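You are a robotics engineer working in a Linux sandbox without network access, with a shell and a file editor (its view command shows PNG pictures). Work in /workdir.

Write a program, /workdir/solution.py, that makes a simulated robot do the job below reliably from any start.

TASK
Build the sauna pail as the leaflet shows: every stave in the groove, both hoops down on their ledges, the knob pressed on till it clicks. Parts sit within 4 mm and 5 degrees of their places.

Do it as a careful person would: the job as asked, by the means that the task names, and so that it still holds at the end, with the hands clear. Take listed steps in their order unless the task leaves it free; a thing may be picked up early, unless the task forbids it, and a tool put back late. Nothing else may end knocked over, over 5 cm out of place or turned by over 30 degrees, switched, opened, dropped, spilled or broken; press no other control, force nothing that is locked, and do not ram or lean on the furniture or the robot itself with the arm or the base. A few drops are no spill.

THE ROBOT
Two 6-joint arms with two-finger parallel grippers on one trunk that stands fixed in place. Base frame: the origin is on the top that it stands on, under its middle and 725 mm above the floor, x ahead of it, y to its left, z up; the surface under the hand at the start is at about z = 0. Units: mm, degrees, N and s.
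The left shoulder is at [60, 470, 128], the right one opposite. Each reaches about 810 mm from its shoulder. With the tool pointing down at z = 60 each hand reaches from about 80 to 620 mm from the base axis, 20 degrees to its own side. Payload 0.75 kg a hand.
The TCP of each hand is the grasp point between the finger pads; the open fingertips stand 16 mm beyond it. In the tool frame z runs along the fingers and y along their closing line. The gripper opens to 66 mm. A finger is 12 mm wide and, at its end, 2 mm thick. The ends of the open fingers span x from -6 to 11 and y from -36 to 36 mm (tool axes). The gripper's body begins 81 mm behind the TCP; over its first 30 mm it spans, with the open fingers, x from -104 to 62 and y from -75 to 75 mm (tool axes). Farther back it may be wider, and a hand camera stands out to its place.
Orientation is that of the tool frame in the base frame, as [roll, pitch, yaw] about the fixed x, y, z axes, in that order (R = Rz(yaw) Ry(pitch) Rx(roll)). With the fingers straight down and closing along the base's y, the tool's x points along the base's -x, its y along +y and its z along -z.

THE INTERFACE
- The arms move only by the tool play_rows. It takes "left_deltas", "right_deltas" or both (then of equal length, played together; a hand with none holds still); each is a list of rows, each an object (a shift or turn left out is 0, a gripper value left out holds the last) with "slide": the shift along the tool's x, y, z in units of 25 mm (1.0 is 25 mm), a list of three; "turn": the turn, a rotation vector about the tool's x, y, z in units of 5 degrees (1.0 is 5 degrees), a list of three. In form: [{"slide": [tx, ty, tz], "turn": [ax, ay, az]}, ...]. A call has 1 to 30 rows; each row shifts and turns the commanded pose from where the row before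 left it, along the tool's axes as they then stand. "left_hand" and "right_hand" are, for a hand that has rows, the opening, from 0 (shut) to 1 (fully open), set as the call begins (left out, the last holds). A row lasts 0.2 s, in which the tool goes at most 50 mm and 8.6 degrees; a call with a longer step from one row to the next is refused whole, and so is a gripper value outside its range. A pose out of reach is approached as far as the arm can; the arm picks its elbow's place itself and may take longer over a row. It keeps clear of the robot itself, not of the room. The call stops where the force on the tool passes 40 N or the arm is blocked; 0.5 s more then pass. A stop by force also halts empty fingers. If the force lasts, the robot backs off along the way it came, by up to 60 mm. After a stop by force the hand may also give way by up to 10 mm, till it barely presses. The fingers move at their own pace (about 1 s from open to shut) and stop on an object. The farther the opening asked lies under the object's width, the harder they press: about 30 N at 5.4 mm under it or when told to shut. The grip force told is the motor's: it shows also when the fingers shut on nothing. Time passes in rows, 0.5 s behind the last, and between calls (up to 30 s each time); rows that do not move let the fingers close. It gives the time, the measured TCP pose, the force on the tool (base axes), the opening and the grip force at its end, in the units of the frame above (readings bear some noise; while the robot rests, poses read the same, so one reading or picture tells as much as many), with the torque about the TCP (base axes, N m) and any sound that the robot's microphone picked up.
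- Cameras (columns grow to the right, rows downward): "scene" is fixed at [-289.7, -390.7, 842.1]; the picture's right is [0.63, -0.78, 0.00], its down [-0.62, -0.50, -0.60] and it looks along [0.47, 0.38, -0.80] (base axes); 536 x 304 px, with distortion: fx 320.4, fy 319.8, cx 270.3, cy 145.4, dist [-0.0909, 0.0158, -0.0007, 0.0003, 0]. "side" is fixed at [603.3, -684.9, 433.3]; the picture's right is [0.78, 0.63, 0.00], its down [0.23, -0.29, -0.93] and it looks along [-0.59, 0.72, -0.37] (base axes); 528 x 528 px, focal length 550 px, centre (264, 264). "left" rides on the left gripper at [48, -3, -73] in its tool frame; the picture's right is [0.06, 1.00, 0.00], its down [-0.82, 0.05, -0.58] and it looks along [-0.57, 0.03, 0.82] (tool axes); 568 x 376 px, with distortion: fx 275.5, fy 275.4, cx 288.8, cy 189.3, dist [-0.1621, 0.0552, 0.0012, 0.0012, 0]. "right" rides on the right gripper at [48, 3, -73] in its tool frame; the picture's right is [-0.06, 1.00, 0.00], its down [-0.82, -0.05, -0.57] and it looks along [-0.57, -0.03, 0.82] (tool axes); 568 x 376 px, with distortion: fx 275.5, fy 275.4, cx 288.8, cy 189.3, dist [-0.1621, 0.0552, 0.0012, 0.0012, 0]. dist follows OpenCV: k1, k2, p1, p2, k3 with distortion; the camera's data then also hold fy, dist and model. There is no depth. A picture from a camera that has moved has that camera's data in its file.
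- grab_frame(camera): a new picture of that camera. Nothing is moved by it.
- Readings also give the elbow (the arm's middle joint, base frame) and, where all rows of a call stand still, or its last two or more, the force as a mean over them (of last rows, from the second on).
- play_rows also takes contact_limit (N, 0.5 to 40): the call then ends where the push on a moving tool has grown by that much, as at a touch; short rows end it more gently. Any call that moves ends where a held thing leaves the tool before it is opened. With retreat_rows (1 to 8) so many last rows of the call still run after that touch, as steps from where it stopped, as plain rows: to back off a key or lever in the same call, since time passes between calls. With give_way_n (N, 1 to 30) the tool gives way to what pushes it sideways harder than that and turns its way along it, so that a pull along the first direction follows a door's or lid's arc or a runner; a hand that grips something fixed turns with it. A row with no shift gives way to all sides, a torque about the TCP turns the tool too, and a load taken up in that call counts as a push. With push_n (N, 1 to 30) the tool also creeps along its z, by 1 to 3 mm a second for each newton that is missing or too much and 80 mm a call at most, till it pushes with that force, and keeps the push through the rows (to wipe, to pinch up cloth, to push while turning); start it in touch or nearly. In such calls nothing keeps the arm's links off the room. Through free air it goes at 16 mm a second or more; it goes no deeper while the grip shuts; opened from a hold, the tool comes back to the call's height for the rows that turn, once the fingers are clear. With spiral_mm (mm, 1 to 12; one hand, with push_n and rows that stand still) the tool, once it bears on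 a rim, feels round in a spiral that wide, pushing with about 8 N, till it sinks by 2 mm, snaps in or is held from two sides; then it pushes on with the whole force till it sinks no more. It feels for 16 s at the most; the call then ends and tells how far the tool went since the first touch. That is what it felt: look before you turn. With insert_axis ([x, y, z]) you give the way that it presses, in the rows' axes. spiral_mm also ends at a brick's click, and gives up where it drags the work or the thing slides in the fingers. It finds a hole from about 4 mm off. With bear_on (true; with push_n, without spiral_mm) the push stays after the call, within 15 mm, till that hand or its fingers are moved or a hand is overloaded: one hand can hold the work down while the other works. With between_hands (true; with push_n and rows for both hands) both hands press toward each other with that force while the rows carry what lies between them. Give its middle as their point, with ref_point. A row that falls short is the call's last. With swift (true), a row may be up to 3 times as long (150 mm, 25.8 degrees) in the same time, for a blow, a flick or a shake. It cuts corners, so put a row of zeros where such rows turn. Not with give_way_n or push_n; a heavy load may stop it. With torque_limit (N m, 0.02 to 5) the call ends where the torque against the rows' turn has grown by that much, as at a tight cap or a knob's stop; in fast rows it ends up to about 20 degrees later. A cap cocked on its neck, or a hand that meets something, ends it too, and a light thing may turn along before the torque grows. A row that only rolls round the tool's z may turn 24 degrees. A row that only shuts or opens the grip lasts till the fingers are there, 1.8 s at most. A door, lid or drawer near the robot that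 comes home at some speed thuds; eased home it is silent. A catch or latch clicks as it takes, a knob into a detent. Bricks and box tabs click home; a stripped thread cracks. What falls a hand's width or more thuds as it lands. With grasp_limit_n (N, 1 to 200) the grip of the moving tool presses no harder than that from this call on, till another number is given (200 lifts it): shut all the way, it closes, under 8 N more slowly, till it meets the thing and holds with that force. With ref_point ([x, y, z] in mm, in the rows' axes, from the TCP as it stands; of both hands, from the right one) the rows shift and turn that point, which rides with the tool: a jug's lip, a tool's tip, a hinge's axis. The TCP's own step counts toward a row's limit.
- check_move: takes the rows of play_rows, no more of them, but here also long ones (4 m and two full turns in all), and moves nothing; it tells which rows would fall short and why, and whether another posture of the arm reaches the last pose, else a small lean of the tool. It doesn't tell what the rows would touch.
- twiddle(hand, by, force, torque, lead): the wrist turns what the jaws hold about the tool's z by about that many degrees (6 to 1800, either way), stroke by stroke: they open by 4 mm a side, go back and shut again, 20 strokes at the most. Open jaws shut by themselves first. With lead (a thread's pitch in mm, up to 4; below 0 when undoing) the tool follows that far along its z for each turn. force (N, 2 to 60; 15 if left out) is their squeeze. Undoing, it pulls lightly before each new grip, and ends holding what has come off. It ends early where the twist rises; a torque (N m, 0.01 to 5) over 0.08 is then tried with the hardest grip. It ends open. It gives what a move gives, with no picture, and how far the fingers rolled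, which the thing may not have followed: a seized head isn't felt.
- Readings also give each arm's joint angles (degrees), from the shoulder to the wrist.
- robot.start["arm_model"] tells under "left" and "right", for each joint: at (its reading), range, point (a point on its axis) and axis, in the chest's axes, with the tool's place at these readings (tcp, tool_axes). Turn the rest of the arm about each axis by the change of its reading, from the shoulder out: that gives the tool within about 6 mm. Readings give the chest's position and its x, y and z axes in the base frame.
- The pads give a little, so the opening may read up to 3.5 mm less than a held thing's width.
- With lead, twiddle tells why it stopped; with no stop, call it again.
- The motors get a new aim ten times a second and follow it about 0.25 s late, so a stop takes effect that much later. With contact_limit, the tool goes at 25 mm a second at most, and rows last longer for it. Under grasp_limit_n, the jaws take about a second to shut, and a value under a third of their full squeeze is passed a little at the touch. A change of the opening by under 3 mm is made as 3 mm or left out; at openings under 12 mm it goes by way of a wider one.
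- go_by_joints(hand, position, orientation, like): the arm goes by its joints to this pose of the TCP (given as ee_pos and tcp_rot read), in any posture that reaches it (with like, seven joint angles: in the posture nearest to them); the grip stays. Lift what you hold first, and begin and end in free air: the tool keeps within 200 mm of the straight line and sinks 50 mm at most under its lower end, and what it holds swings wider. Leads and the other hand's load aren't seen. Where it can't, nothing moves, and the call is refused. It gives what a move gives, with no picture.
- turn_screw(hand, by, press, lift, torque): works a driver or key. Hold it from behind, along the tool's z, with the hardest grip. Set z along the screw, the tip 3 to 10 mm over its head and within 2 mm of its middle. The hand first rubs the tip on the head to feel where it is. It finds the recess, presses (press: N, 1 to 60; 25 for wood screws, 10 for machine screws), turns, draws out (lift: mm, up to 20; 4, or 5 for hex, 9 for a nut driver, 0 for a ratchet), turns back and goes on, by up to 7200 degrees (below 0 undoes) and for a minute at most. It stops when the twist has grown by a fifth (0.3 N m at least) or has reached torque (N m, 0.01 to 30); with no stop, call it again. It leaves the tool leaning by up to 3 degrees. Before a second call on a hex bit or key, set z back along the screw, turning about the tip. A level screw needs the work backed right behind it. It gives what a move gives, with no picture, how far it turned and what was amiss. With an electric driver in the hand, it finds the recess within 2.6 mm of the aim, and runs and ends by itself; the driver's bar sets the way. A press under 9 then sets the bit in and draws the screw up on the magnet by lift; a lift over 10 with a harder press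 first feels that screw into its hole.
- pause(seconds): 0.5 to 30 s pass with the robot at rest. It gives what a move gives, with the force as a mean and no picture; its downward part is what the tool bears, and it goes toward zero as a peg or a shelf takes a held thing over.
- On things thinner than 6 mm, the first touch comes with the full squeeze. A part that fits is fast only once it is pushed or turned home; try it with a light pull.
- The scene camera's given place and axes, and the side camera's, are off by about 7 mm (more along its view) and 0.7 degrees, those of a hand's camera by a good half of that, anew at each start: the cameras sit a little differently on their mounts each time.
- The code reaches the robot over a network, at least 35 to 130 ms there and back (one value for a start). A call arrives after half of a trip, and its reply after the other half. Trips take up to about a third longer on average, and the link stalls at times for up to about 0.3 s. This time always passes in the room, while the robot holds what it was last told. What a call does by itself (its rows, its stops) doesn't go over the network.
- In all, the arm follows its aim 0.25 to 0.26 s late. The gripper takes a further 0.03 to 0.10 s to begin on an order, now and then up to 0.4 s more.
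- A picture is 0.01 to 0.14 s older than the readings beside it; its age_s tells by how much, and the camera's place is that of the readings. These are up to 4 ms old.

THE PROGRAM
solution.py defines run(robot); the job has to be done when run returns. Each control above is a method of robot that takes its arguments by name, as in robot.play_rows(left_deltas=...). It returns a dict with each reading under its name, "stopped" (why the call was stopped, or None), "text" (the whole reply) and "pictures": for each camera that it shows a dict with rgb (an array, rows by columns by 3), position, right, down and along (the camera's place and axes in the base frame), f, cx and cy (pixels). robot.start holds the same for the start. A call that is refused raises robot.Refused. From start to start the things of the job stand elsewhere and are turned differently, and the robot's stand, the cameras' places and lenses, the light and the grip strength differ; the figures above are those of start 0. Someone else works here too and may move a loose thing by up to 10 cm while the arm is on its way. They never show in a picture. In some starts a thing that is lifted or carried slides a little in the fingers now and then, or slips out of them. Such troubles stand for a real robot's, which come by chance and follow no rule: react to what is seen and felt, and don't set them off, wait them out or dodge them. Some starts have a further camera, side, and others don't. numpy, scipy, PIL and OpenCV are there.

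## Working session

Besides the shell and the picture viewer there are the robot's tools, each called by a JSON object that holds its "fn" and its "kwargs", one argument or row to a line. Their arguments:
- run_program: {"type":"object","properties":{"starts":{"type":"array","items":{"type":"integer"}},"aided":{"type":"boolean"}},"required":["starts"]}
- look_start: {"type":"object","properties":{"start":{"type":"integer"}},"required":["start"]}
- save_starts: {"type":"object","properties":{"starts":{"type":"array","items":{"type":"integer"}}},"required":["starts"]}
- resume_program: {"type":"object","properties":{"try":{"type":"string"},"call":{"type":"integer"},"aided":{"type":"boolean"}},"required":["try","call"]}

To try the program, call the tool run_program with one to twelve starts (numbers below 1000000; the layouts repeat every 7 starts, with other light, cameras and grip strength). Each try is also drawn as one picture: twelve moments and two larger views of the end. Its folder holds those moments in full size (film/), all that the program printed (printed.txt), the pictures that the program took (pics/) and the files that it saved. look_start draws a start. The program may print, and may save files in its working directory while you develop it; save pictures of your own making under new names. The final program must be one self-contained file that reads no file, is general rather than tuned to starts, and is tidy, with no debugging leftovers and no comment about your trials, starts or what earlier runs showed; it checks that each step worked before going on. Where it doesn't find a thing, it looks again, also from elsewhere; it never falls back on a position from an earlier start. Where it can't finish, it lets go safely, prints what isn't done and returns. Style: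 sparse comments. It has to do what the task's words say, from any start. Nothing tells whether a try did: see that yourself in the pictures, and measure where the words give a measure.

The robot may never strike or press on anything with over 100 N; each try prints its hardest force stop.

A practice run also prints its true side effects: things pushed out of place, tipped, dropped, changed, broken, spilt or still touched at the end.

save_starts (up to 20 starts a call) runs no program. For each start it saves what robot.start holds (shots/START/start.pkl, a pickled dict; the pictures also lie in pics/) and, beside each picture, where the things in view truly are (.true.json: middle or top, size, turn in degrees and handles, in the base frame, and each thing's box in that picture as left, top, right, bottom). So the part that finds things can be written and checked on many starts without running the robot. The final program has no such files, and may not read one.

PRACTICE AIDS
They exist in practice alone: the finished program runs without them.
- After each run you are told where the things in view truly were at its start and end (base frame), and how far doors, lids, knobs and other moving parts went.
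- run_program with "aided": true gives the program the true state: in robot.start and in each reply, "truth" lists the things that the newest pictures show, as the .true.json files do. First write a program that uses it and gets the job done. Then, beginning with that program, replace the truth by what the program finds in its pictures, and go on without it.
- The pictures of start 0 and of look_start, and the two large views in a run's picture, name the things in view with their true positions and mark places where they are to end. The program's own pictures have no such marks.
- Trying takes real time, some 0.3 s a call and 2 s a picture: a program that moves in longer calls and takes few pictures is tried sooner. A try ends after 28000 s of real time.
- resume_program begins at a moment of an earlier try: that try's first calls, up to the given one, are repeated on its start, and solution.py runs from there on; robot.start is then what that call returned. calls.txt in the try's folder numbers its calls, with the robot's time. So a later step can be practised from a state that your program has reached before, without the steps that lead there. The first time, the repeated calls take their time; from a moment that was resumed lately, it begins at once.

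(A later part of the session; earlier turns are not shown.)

View /workdir/pics/m_left.png

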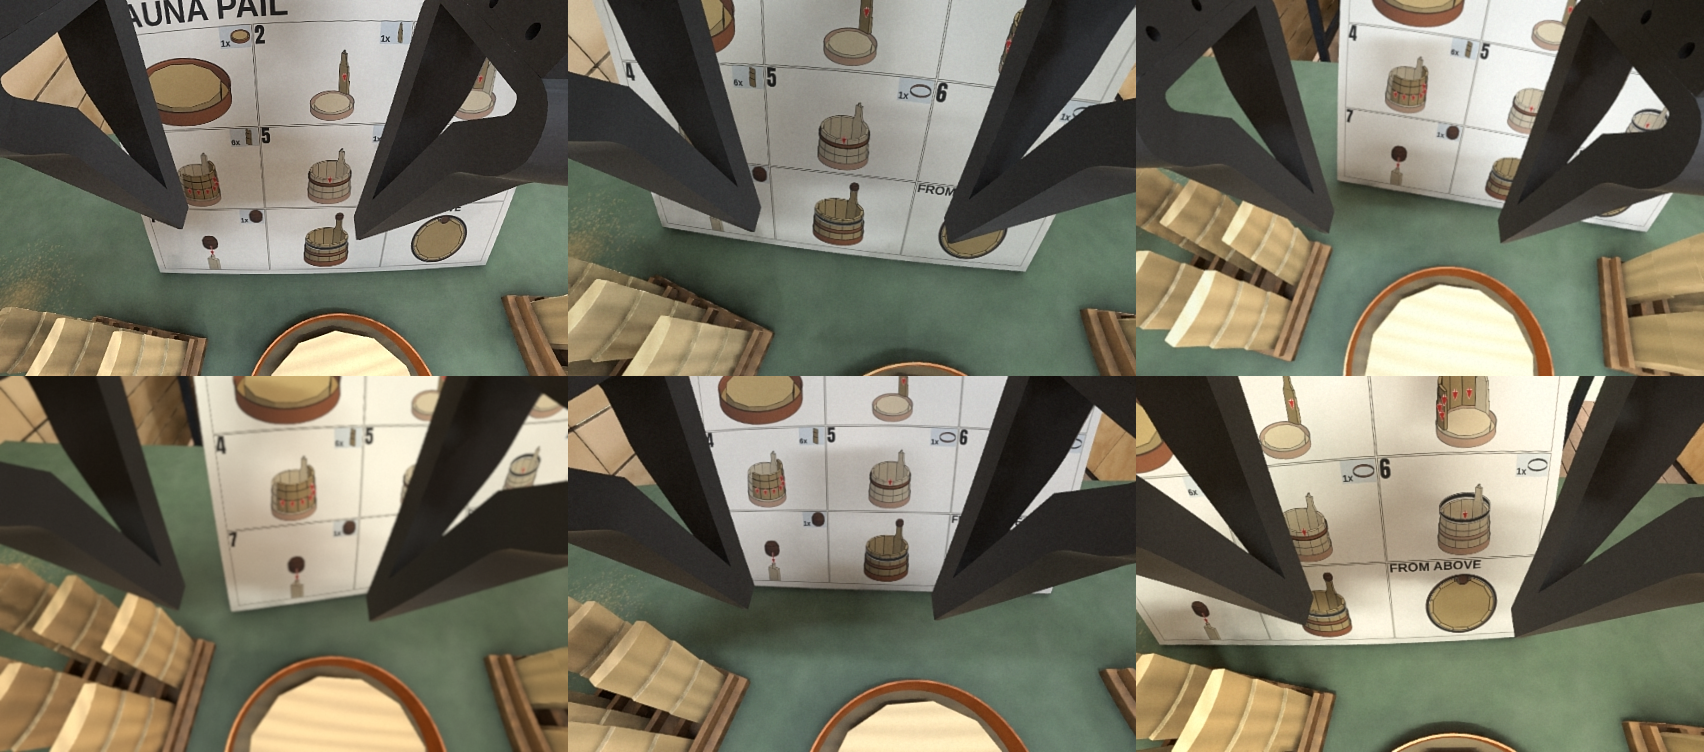

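View /workdir/pics/m_side.png

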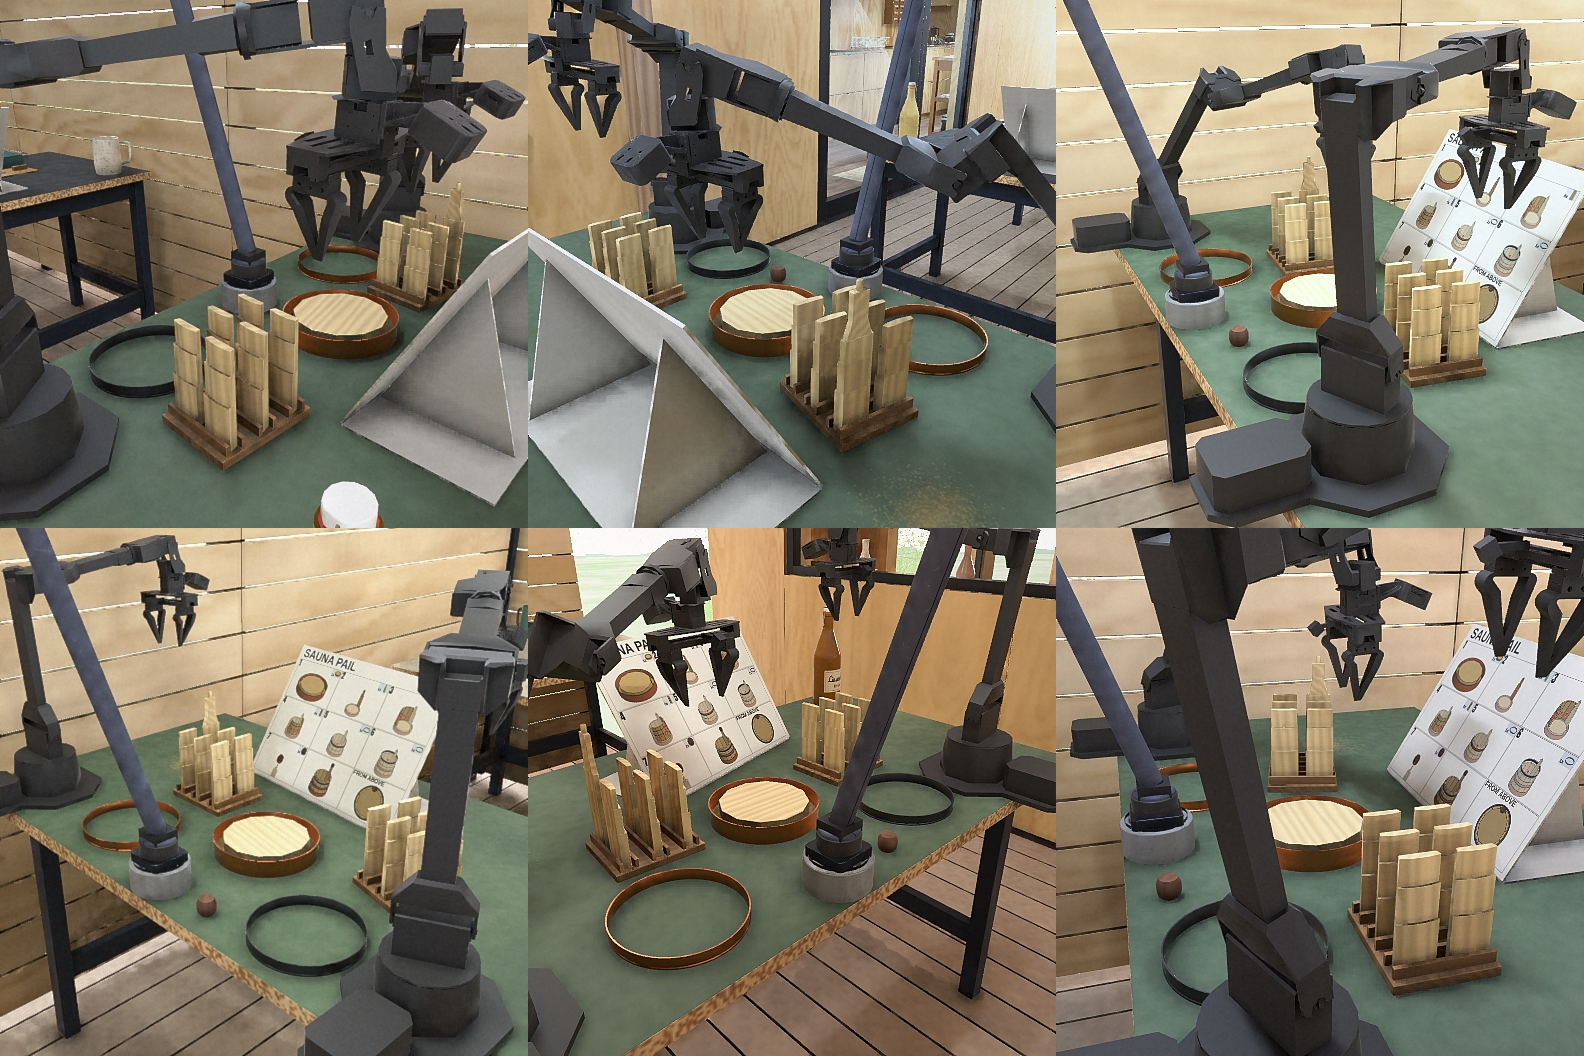

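```bash
cd /workdir; ls -R runs | head -30; python3 -c "
from PIL import Image
a=Image.open('runs/002_start3/pics/000_scene.png');b=Image.open('runs/002_start3/pics/000_side.png')
o=Image.new('RGB',(1072+1056,1056))
o.paste(a.resize((1072,608),Image.LANCZOS),(0,0));o.paste(b.resize((1056,1056),Image.LANCZOS),(1072,0));o.save('pics/m.png')"
```

```text
runs:
002_start3

runs/002_start3:
pics

runs/002_start3/pics:
000_left.json
000_left.png
000_right.json
000_right.png
000_scene.json
000_scene.png
000_side.json
000_side.png
```

View /workdir/pics/m.png

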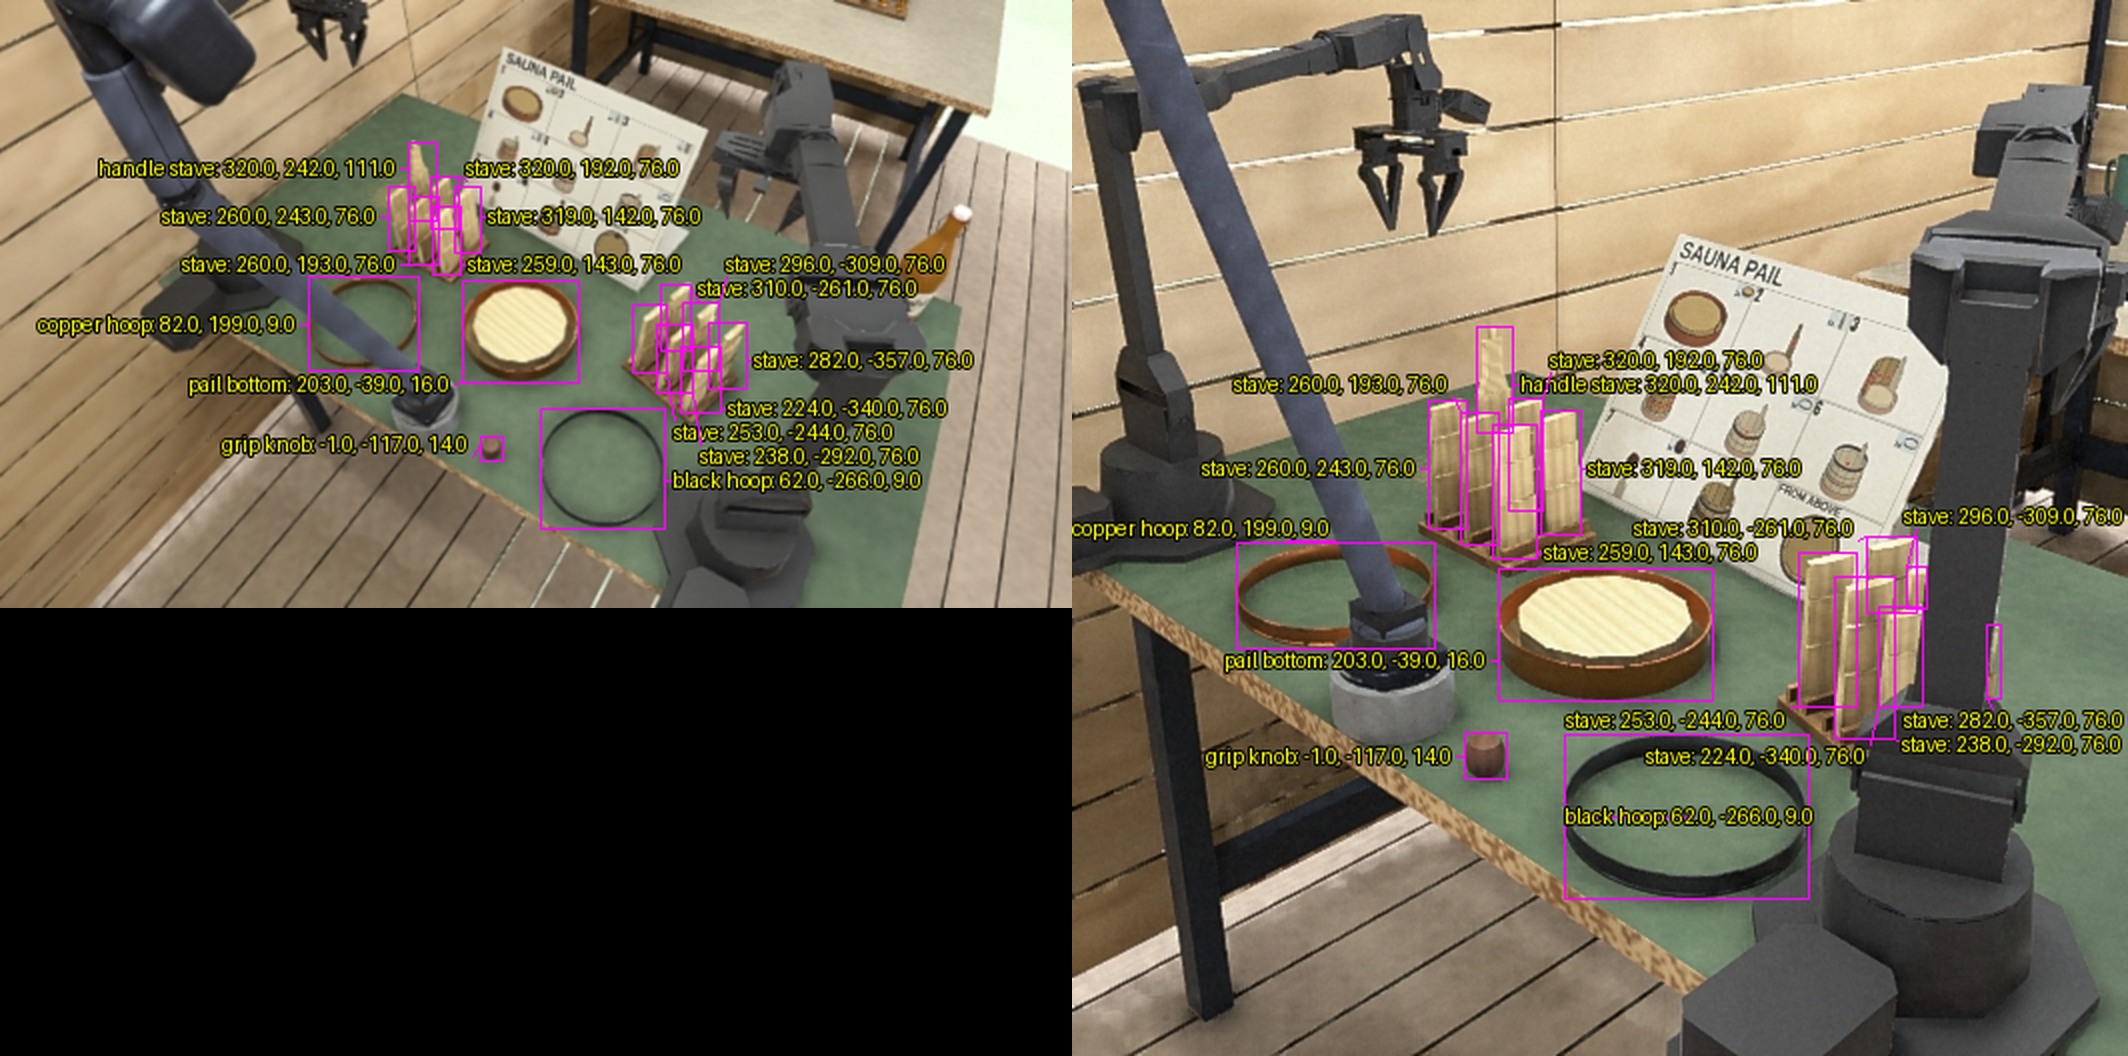

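```bash
mkdir -p /workdir/dev; cd /workdir; cat > dev/base0.py <<'EOF'
import numpy as np, pickle, time
from scipy.spatial.transform import Rotation as Rot

def rpy(r): return Rot.from_euler('xyz', r, degrees=True).as_matrix()
def pose(rep, h): return np.array(rep[h+'_ee_pos'], float), rpy(rep[h+'_tcp_rot'])
def Rz(a): return Rot.from_euler('z', a, degrees=True).as_matrix()
def Ry(a): return Rot.from_euler('y', a, degrees=True).as_matrix()
def Rx(a): return Rot.from_euler('x', a, degrees=True).as_matrix()
DOWN = np.diag([-1., 1., -1.])

def rows_between(p0, R0, p1, R1, step=30., turn=7., n=None):
    rv = Rot.from_matrix(R0.T @ R1).as_rotvec()
    if n is None:
        n = max(1, int(np.ceil(np.linalg.norm(p1-p0)/step)), int(np.ceil(np.degrees(np.linalg.norm(rv))/turn)))
    rows = []; R = R0
    for i in range(n):
        rows.append({'slide': (R.T @ (p1-p0)/n/25).tolist(), 'turn': (np.degrees(rv)/n/5).tolist()})
        R = R @ Rot.from_rotvec(rv/n).as_matrix()
    return rows
EOF
cat dev/base0.py > solution.py; cat >> solution.py <<'EOF'

LOG=[]
def run(robot):
    rep = robot.start
    print([m for m in dir(robot) if not m.startswith('_')])
    def mv(h, p, R, rep, **kw):
        p0, R0 = pose(rep, h)
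        rows = rows_between(p0, R0, np.array(p, float), R)
        t=time.time()
        rep = robot.play_rows(**{h+'_deltas': rows}, **kw)
        p1, R1 = pose(rep, h)
        print(h, 'n',len(rows),'target', p, 'got', p1, 'rot err', np.round(np.degrees(Rot.from_matrix(R1@R.T).as_rotvec()),2), 'pics', list(rep.get('pictures',{}).keys()), 'clock',rep['clock'], rep['stopped'], round(time.time()-t,2))
        return rep
    def pic(c):
        t=time.time()
        r = robot.grab_frame(camera=c); LOG.append(r); print('pic',c,round(time.time()-t,2), list(r.keys()))
        return r
    rep = mv('right', [300,-350,300], DOWN, rep)
    print(rep['text'])
    for i in range(3):
        rep = robot.play_rows(right_deltas=[{}]); print('zero row', rep['right_ee_pos'], rep['right_tcp_rot'], rep['clock'])
    r=pic('right'); print(r['text'])
    rep = mv('left', [200,0,300], Ry(-15)@DOWN, rep); pic('left')
    rep = mv('left', [250,0,250], Ry(-15)@DOWN, rep); pic('left')
    rep = mv('left', [330,0,230], Ry(-10)@DOWN, rep); pic('left')
    rep = mv('left', [330,0,140], Ry(-10)@DOWN, rep); pic('left')
    rep = mv('left', [330,0,260], DOWN, rep)
    rep = mv('left', [130,0,160], Ry(20)@DOWN, rep); pic('left')
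    rep = mv('left', [130,0,100], Ry(20)@DOWN, rep); pic('left')
    rep = mv('left', [150,0,280], DOWN, rep); pic('left')
    rep = mv('left', [150,230,280], DOWN, rep); pic('left')
    rep = mv('right', [130,-270,220], DOWN, rep); pic('right')
    rep = mv('right', [60,-270,120], DOWN, rep); pic('right')
    pickle.dump(LOG, open('log.pkl','wb'))
EOF
```

```text
(no output)
```

{"fn": "run_program", "kwargs": {
  "starts": [0],
  "aided": true
}}

```text
start 0: the program ran to its end; ended at 21 s after 26 calls; force stops 0; side effects: none; picture: runs/003_start0/film.png
truly, at the start (base frame, mm): pail bottom middle [186.0, 13.0, 16.0], turned -77.0 degrees; handle stave middle [258.0, 278.0, 111.0], turned -101.0 degrees; stave middle [249.0, 229.0, 76.0], turned -101.0 degrees; stave middle [239.0, 180.0, 76.0], turned -101.0 degrees; stave middle [199.0, 289.0, 76.0], turned -101.0 degrees; stave middle [190.0, 240.0, 76.0], turned -101.0 degrees; stave middle [180.0, 191.0, 76.0], turned -101.0 degrees; stave middle [247.0, -223.0, 76.0], turned -97.0 degrees; stave middle [241.0, -272.0, 76.0], turned -97.0 degrees; stave middle [235.0, -322.0, 76.0], turned -97.0 degrees; stave middle [188.0, -215.0, 76.0], turned -97.0 degrees; stave middle [182.0, -265.0, 76.0], turned -97.0 degrees; stave middle [175.0, -314.0, 76.0], turned -97.0 degrees; copper hoop middle [38.0, 254.0, 9.0], turned -89.0 degrees; black hoop middle [23.0, -251.0, 9.0], turned -84.0 degrees; grip knob middle [18.0, -95.0, 14.0], turned -94.0 degrees
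truly, at the end (base frame, mm): pail bottom middle [186.0, 13.0, 16.0], turned -77.0 degrees; handle stave middle [258.0, 278.0, 111.0], turned -101.0 degrees; stave middle [249.0, 229.0, 76.0], turned -101.0 degrees; stave middle [239.0, 180.0, 76.0], turned -101.0 degrees; stave middle [199.0, 289.0, 76.0], turned -101.0 degrees; stave middle [190.0, 240.0, 76.0], turned -101.0 degrees; stave middle [180.0, 191.0, 76.0], turned -101.0 degrees; stave middle [247.0, -223.0, 76.0], turned -97.0 degrees; stave middle [241.0, -272.0, 76.0], turned -97.0 degrees; stave middle [235.0, -322.0, 76.0], turned -97.0 degrees; stave middle [188.0, -215.0, 76.0], turned -97.0 degrees; stave middle [182.0, -265.0, 76.0], turned -97.0 degrees; stave middle [175.0, -314.0, 76.0], turned -97.0 degrees; copper hoop middle [38.0, 254.0, 9.0], turned -89.0 degrees; black hoop middle [23.0, -251.0, 9.0], turned -84.0 degrees; grip knob middle [18.0, -95.0, 14.0], turned -94.0 degrees
: [10.8, 6.4, 6.8]
right_ft_torque: [0.1, -0.4, -0.06]
right_width: 66.0
right_finger_force: 0.1
right_joint angles: [26.9, -14.5, 0.0, 92.2, 0.0, 102.7, 26.9]
right_elbow: [45.1, -478.2, 432.8]
right joints allow a turn about the tool's z of: [140.0, -200.0]
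chest position: [-0.0, -0.2, 128.1]
chest axes: [[1.0, 0.0, 0.0], [0.0, 1.0, 0.0], [0.0, 0.0, 1.0]]
zero row [304.4, -346.6, 297.4] [-179.8, -0.4, -180.0] 2.2
zero row [304.2, -346.7, 297.3] [-179.8, -0.4, -180.0] 2.9
zero row [304.1, -346.8, 297.3] [-179.8, -0.4, -180.0] 3.7
pic right 0.64 ['stopped', 'text', 'taken', 'truth', 'pictures']
taken
left n 4 target [200, 0, 300] got [213.2   9.7 300. ] rot err [-0.39  2.2  -0.1 ] pics [] clock 5.2 None 0.81
pic left 0.97 ['stopped', 'text', 'taken', 'truth', 'pictures']
left n 3 target [250, 0, 250] got [248.4  -3.1 239.8] rot err [ 1.16  0.4  -0.09] pics [] clock 6.4 None 0.86
pic left 0.81 ['stopped', 'text', 'taken', 'truth', 'pictures']
left n 3 target [330, 0, 230] got [330.1   2.8 241.5] rot err [-1.37 -0.61  0.25] pics [] clock 7.7 None 0.66
pic left 0.52 ['stopped', 'text', 'taken', 'truth', 'pictures']
left n 4 target [330, 0, 140] got [332.1   0.9 121. ] rot err [ 1.88  0.99 -0.09] pics [] clock 9.1 None 0.76
pic left 0.55 ['stopped', 'text', 'taken', 'truth', 'pictures']
left n 5 target [330, 0, 260] got [3.272e+02 3.000e-01 2.212e+02] rot err [-0.81 -4.4  -0.23] pics [] clock 10.6 None 0.92
left n 7 target [130, 0, 160] got [133.6   1.4 146.6] rot err [1.78 0.31 0.05] pics [] clock 12.6 None 1.47
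pic left 0.78 ['stopped', 'text', 'taken', 'truth', 'pictures']
left n 2 target [130, 0, 100] got [ 1.293e+02 -1.000e-01  1.046e+02] rot err [-0.38 -0.1   0.44] pics [] clock 13.6 None 0.56
pic left 0.54 ['stopped', 'text', 'taken', 'truth', 'pictures']
left n 6 target [150, 0, 280] got [141.1   0.3 195.3] rot err [ 0.22  9.   -0.32] pics [] clock 15.1 None 0.73
pic left 0.56 ['stopped', 'text', 'taken', 'truth', 'pictures']
left n 9 target [150, 230, 280] got [146.  228.4 289. ] rot err [-1.9  -0.21  0.4 ] pics [] clock 17.5 None 1.43
pic left 1.02 ['stopped', 'text', 'taken', 'truth', 'pictures']
right n 7 target [130, -270, 220] got [ 130.1 -270.1  222.4] rot err [-0.3 -0.5 -0.2] pics [] clock 19.5 None 1.26
pic right 1.01 ['stopped', 'text', 'taken', 'truth', 'pictures']
right n 5 target [60, -270, 120] got [ 110.3 -269.8  195.5] rot err [-0.4 -0.6 -0.1] pics [] clock 20.6 None 0.61
pic right 0.56 ['stopped', 'text', 'taken', 'truth', 'pictures']
```

```bash
cd /workdir; ls -R runs/003_start0 | head -80; cat runs/003_start0/calls.txt; head -40 runs/003_start0/printed.txt
```

```text
runs/003_start0:
calls.txt
film
film.png
log.pkl
pics
printed.txt
solution.py

runs/003_start0/film:
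00_0s.png
01_0s.png
02_5s.png
03_5s.png
04_5s.png
05_11s.png
06_11s.png
07_18s.png
08_18s.png
09_18s.png
10_21s.png
11_21s.png

runs/003_start0/pics:
000_left.json
000_left.png
000_right.json
000_right.png
000_scene.json
000_scene.png
000_side.json
000_side.png
005_right.json
005_right.png
008_left.json
008_left.png
010_left.json
010_left.png
012_left.json
012_left.png
014_left.json
014_left.png
018_left.json
018_left.png
020_left.json
020_left.png
022_left.json
022_left.png
025_left.json
025_left.png
027_right.json
027_right.png
029_right.json
029_right.png
1 1.4 s play_rows
2 2.2 s play_rows
3 2.9 s play_rows
4 3.7 s play_rows
5 3.8 s grab_frame
6 5.2 s play_rows
7 5.2 s grab_frame
8 6.4 s play_rows
9 6.5 s grab_frame
10 7.7 s play_rows
11 7.7 s grab_frame
12 9.1 s play_rows
13 9.2 s grab_frame
14 10.6 s play_rows
15 12.6 s play_rows
16 12.7 s grab_frame
17 13.6 s play_rows
18 13.7 s grab_frame
19 15.1 s play_rows
20 15.1 s grab_frame
21 17.5 s play_rows
22 17.6 s grab_frame
23 19.5 s play_rows
24 19.6 s grab_frame
25 20.6 s play_rows
26 20.6 s grab_frame
['Refused', 'start']
right n 4 target [300, -350, 300] got [ 304.9 -346.1  297.7] rot err [-0.2  0.3  0. ] pics [] clock 1.4 None 0.78
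clock: 1.4
left_ee_pos: [286.3, 50.7, 261.2]
left_tcp_rot: [179.3, -0.3, -180.0]
left_force: [4.2, -8.9, 6.0]
left_ft_torque: [0.34, 0.07, 0.06]
left_width: 66.0
left_finger_force: 0.1
left_joint angles: [61.7, 28.5, 0.0, 42.5, 0.0, 109.8, 61.6]
left_elbow: [153.0, 297.9, 362.9]
right_ee_pos: [304.9, -346.1, 297.7]
right_tcp_rot: [-179.8, -0.3, -180.0]
right_force: [10.8, 6.4, 6.8]
right_ft_torque: [0.1, -0.4, -0.06]
right_width: 66.0
right_finger_force: 0.1
right_joint angles: [26.9, -14.5, 0.0, 92.2, 0.0, 102.7, 26.9]
right_elbow: [45.1, -478.2, 432.8]
right joints allow a turn about the tool's z of: [140.0, -200.0]
chest position: [-0.0, -0.2, 128.1]
chest axes: [[1.0, 0.0, 0.0], [0.0, 1.0, 0.0], [0.0, 0.0, 1.0]]
zero row [304.4, -346.6, 297.4] [-179.8, -0.4, -180.0] 2.2
zero row [304.2, -346.7, 297.3] [-179.8, -0.4, -180.0] 2.9
zero row [304.1, -346.8, 297.3] [-179.8, -0.4, -180.0] 3.7
pic right 0.64 ['stopped', 'text', 'taken', 'truth', 'pictures']
taken
left n 4 target [200, 0, 300] got [213.2   9.7 300. ] rot err [-0.39  2.2  -0.1 ] pics [] clock 5.2 None 0.81
pic left 0.97 ['stopped', 'text', 'taken', 'truth', 'pictures']
left n 3 target [250, 0, 250] got [248.4  -3.1 239.8] rot err [ 1.16  0.4  -0.09] pics [] clock 6.4 None 0.86
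pic left 0.81 ['stopped', 'text', 'taken', 'truth', 'pictures']
left n 3 target [330, 0, 230] got [330.1   2.8 241.5] rot err [-1.37 -0.61  0.25] pics [] clock 7.7 None 0.66
pic left 0.52 ['stopped', 'text', 'taken', 'truth', 'pictures']
left n 4 target [330, 0, 140] got [332.1   0.9 121. ] rot err [ 1.88  0.99 -0.09] pics [] clock 9.1 None 0.76
pic left 0.55 ['stopped', 'text', 'taken', 'truth', 'pictures']
left n 5 target [330, 0, 260] got [3.272e+02 3.000e-01 2.212e+02] rot err [-0.81 -4.4  -0.23] pics [] clock 10.6 None 0.92
left n 7 target [130, 0, 160] got [133.6   1.4 146.6] rot err [1.78 0.31 0.05] pics [] clock 12.6 None 1.47
pic left 0.78 ['stopped', 'text', 'taken', 'truth', 'pictures']
left n 2 target [130, 0, 100] got [ 1.293e+02 -1.000e-01  1.046e+02] rot err [-0.38 -0.1   0.44] pics [] clock 13.6 None 0.56
pic left 0.54 ['stopped', 'text', 'taken', 'truth', 'pictures']
```

View /workdir/runs/003_start0/film.png

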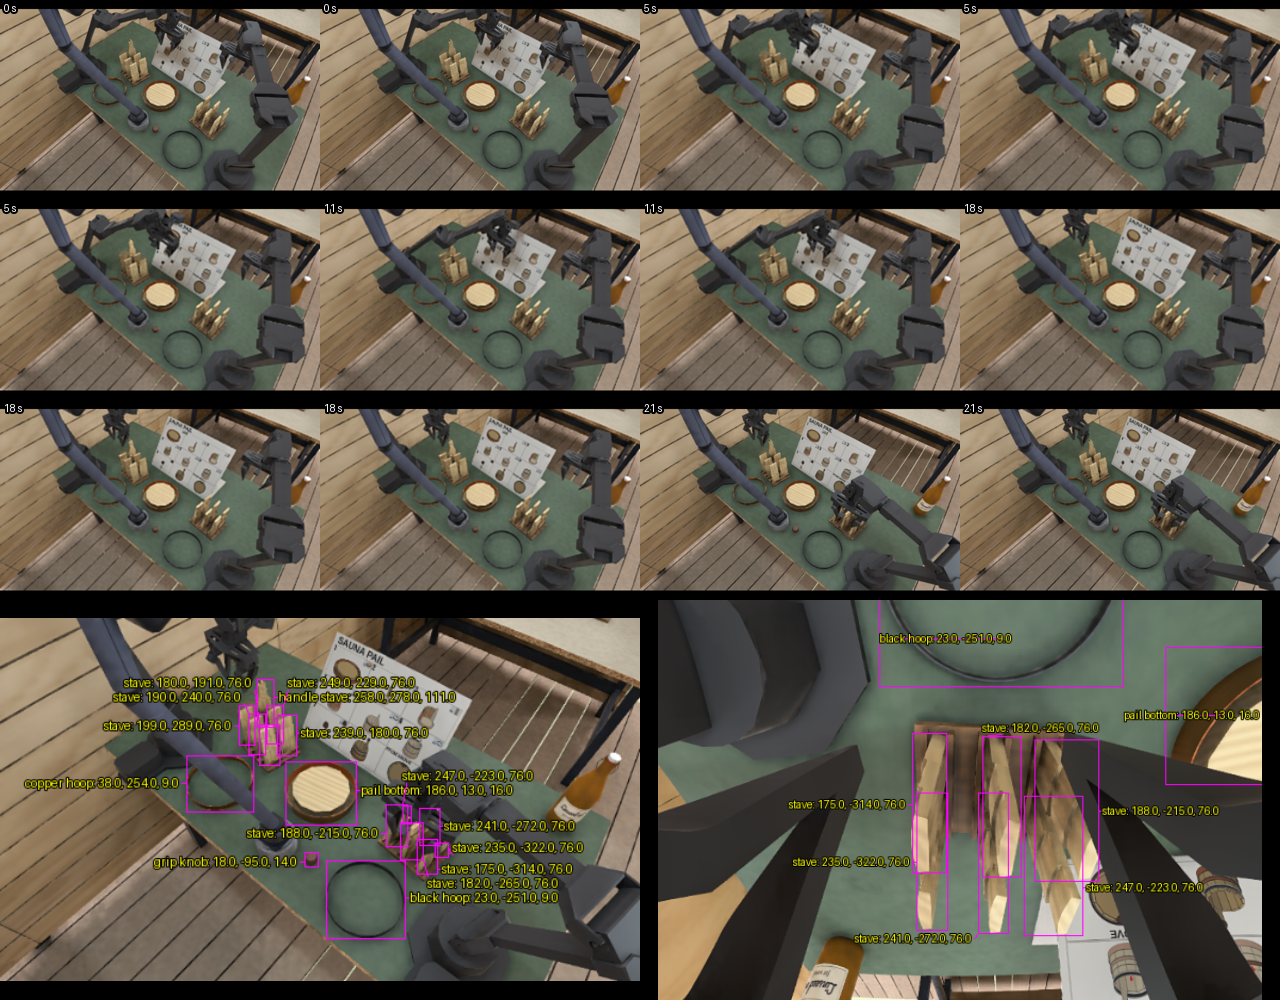

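```bash
cd /workdir; cat > dev/mont.py <<'EOF'
import sys
from PIL import Image, ImageDraw
def mont(files, out, cols=3, scale=1, rot=False):
    ims=[Image.open(f).convert('RGB') for f in files]
    if rot: ims=[i.rotate(180) for i in ims]
    if scale!=1: ims=[i.resize((int(i.width*scale),int(i.height*scale)),Image.LANCZOS) for i in ims]
    W=max(i.width for i in ims);H=max(i.height for i in ims)
    o=Image.new('RGB',(W*min(cols,len(ims)),H*((len(ims)+cols-1)//cols)))
    for k,i in enumerate(ims):
        ImageDraw.Draw(i).text((3,3),files[k].split('/')[-1],fill=(255,255,0))
        o.paste(i,((k%cols)*W,(k//cols)*H))
    o.save(out)
if __name__=='__main__':
    import argparse
    a=argparse.ArgumentParser();a.add_argument('files',nargs='+');a.add_argument('-o',default='/workdir/pics/m.png');a.add_argument('-c',type=int,default=3);a.add_argument('-s',type=float,default=1);a.add_argument('-r',action='store_true')
    a=a.parse_args();mont(a.files,a.o,a.c,a.s,a.r)
EOF
P=runs/003_start0/pics; python3 dev/mont.py -r -c 2 -s 1.6 $P/008_left.png $P/010_left.png $P/012_left.png $P/014_left.png;  python3 dev/mont.py -r -c 2 -s 1.6 -o pics/m2.png $P/018_left.png $P/020_left.png $P/022_left.png $P/025_left.png $P/027_right.png $P/029_right.png
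```

```text
(no output)
```

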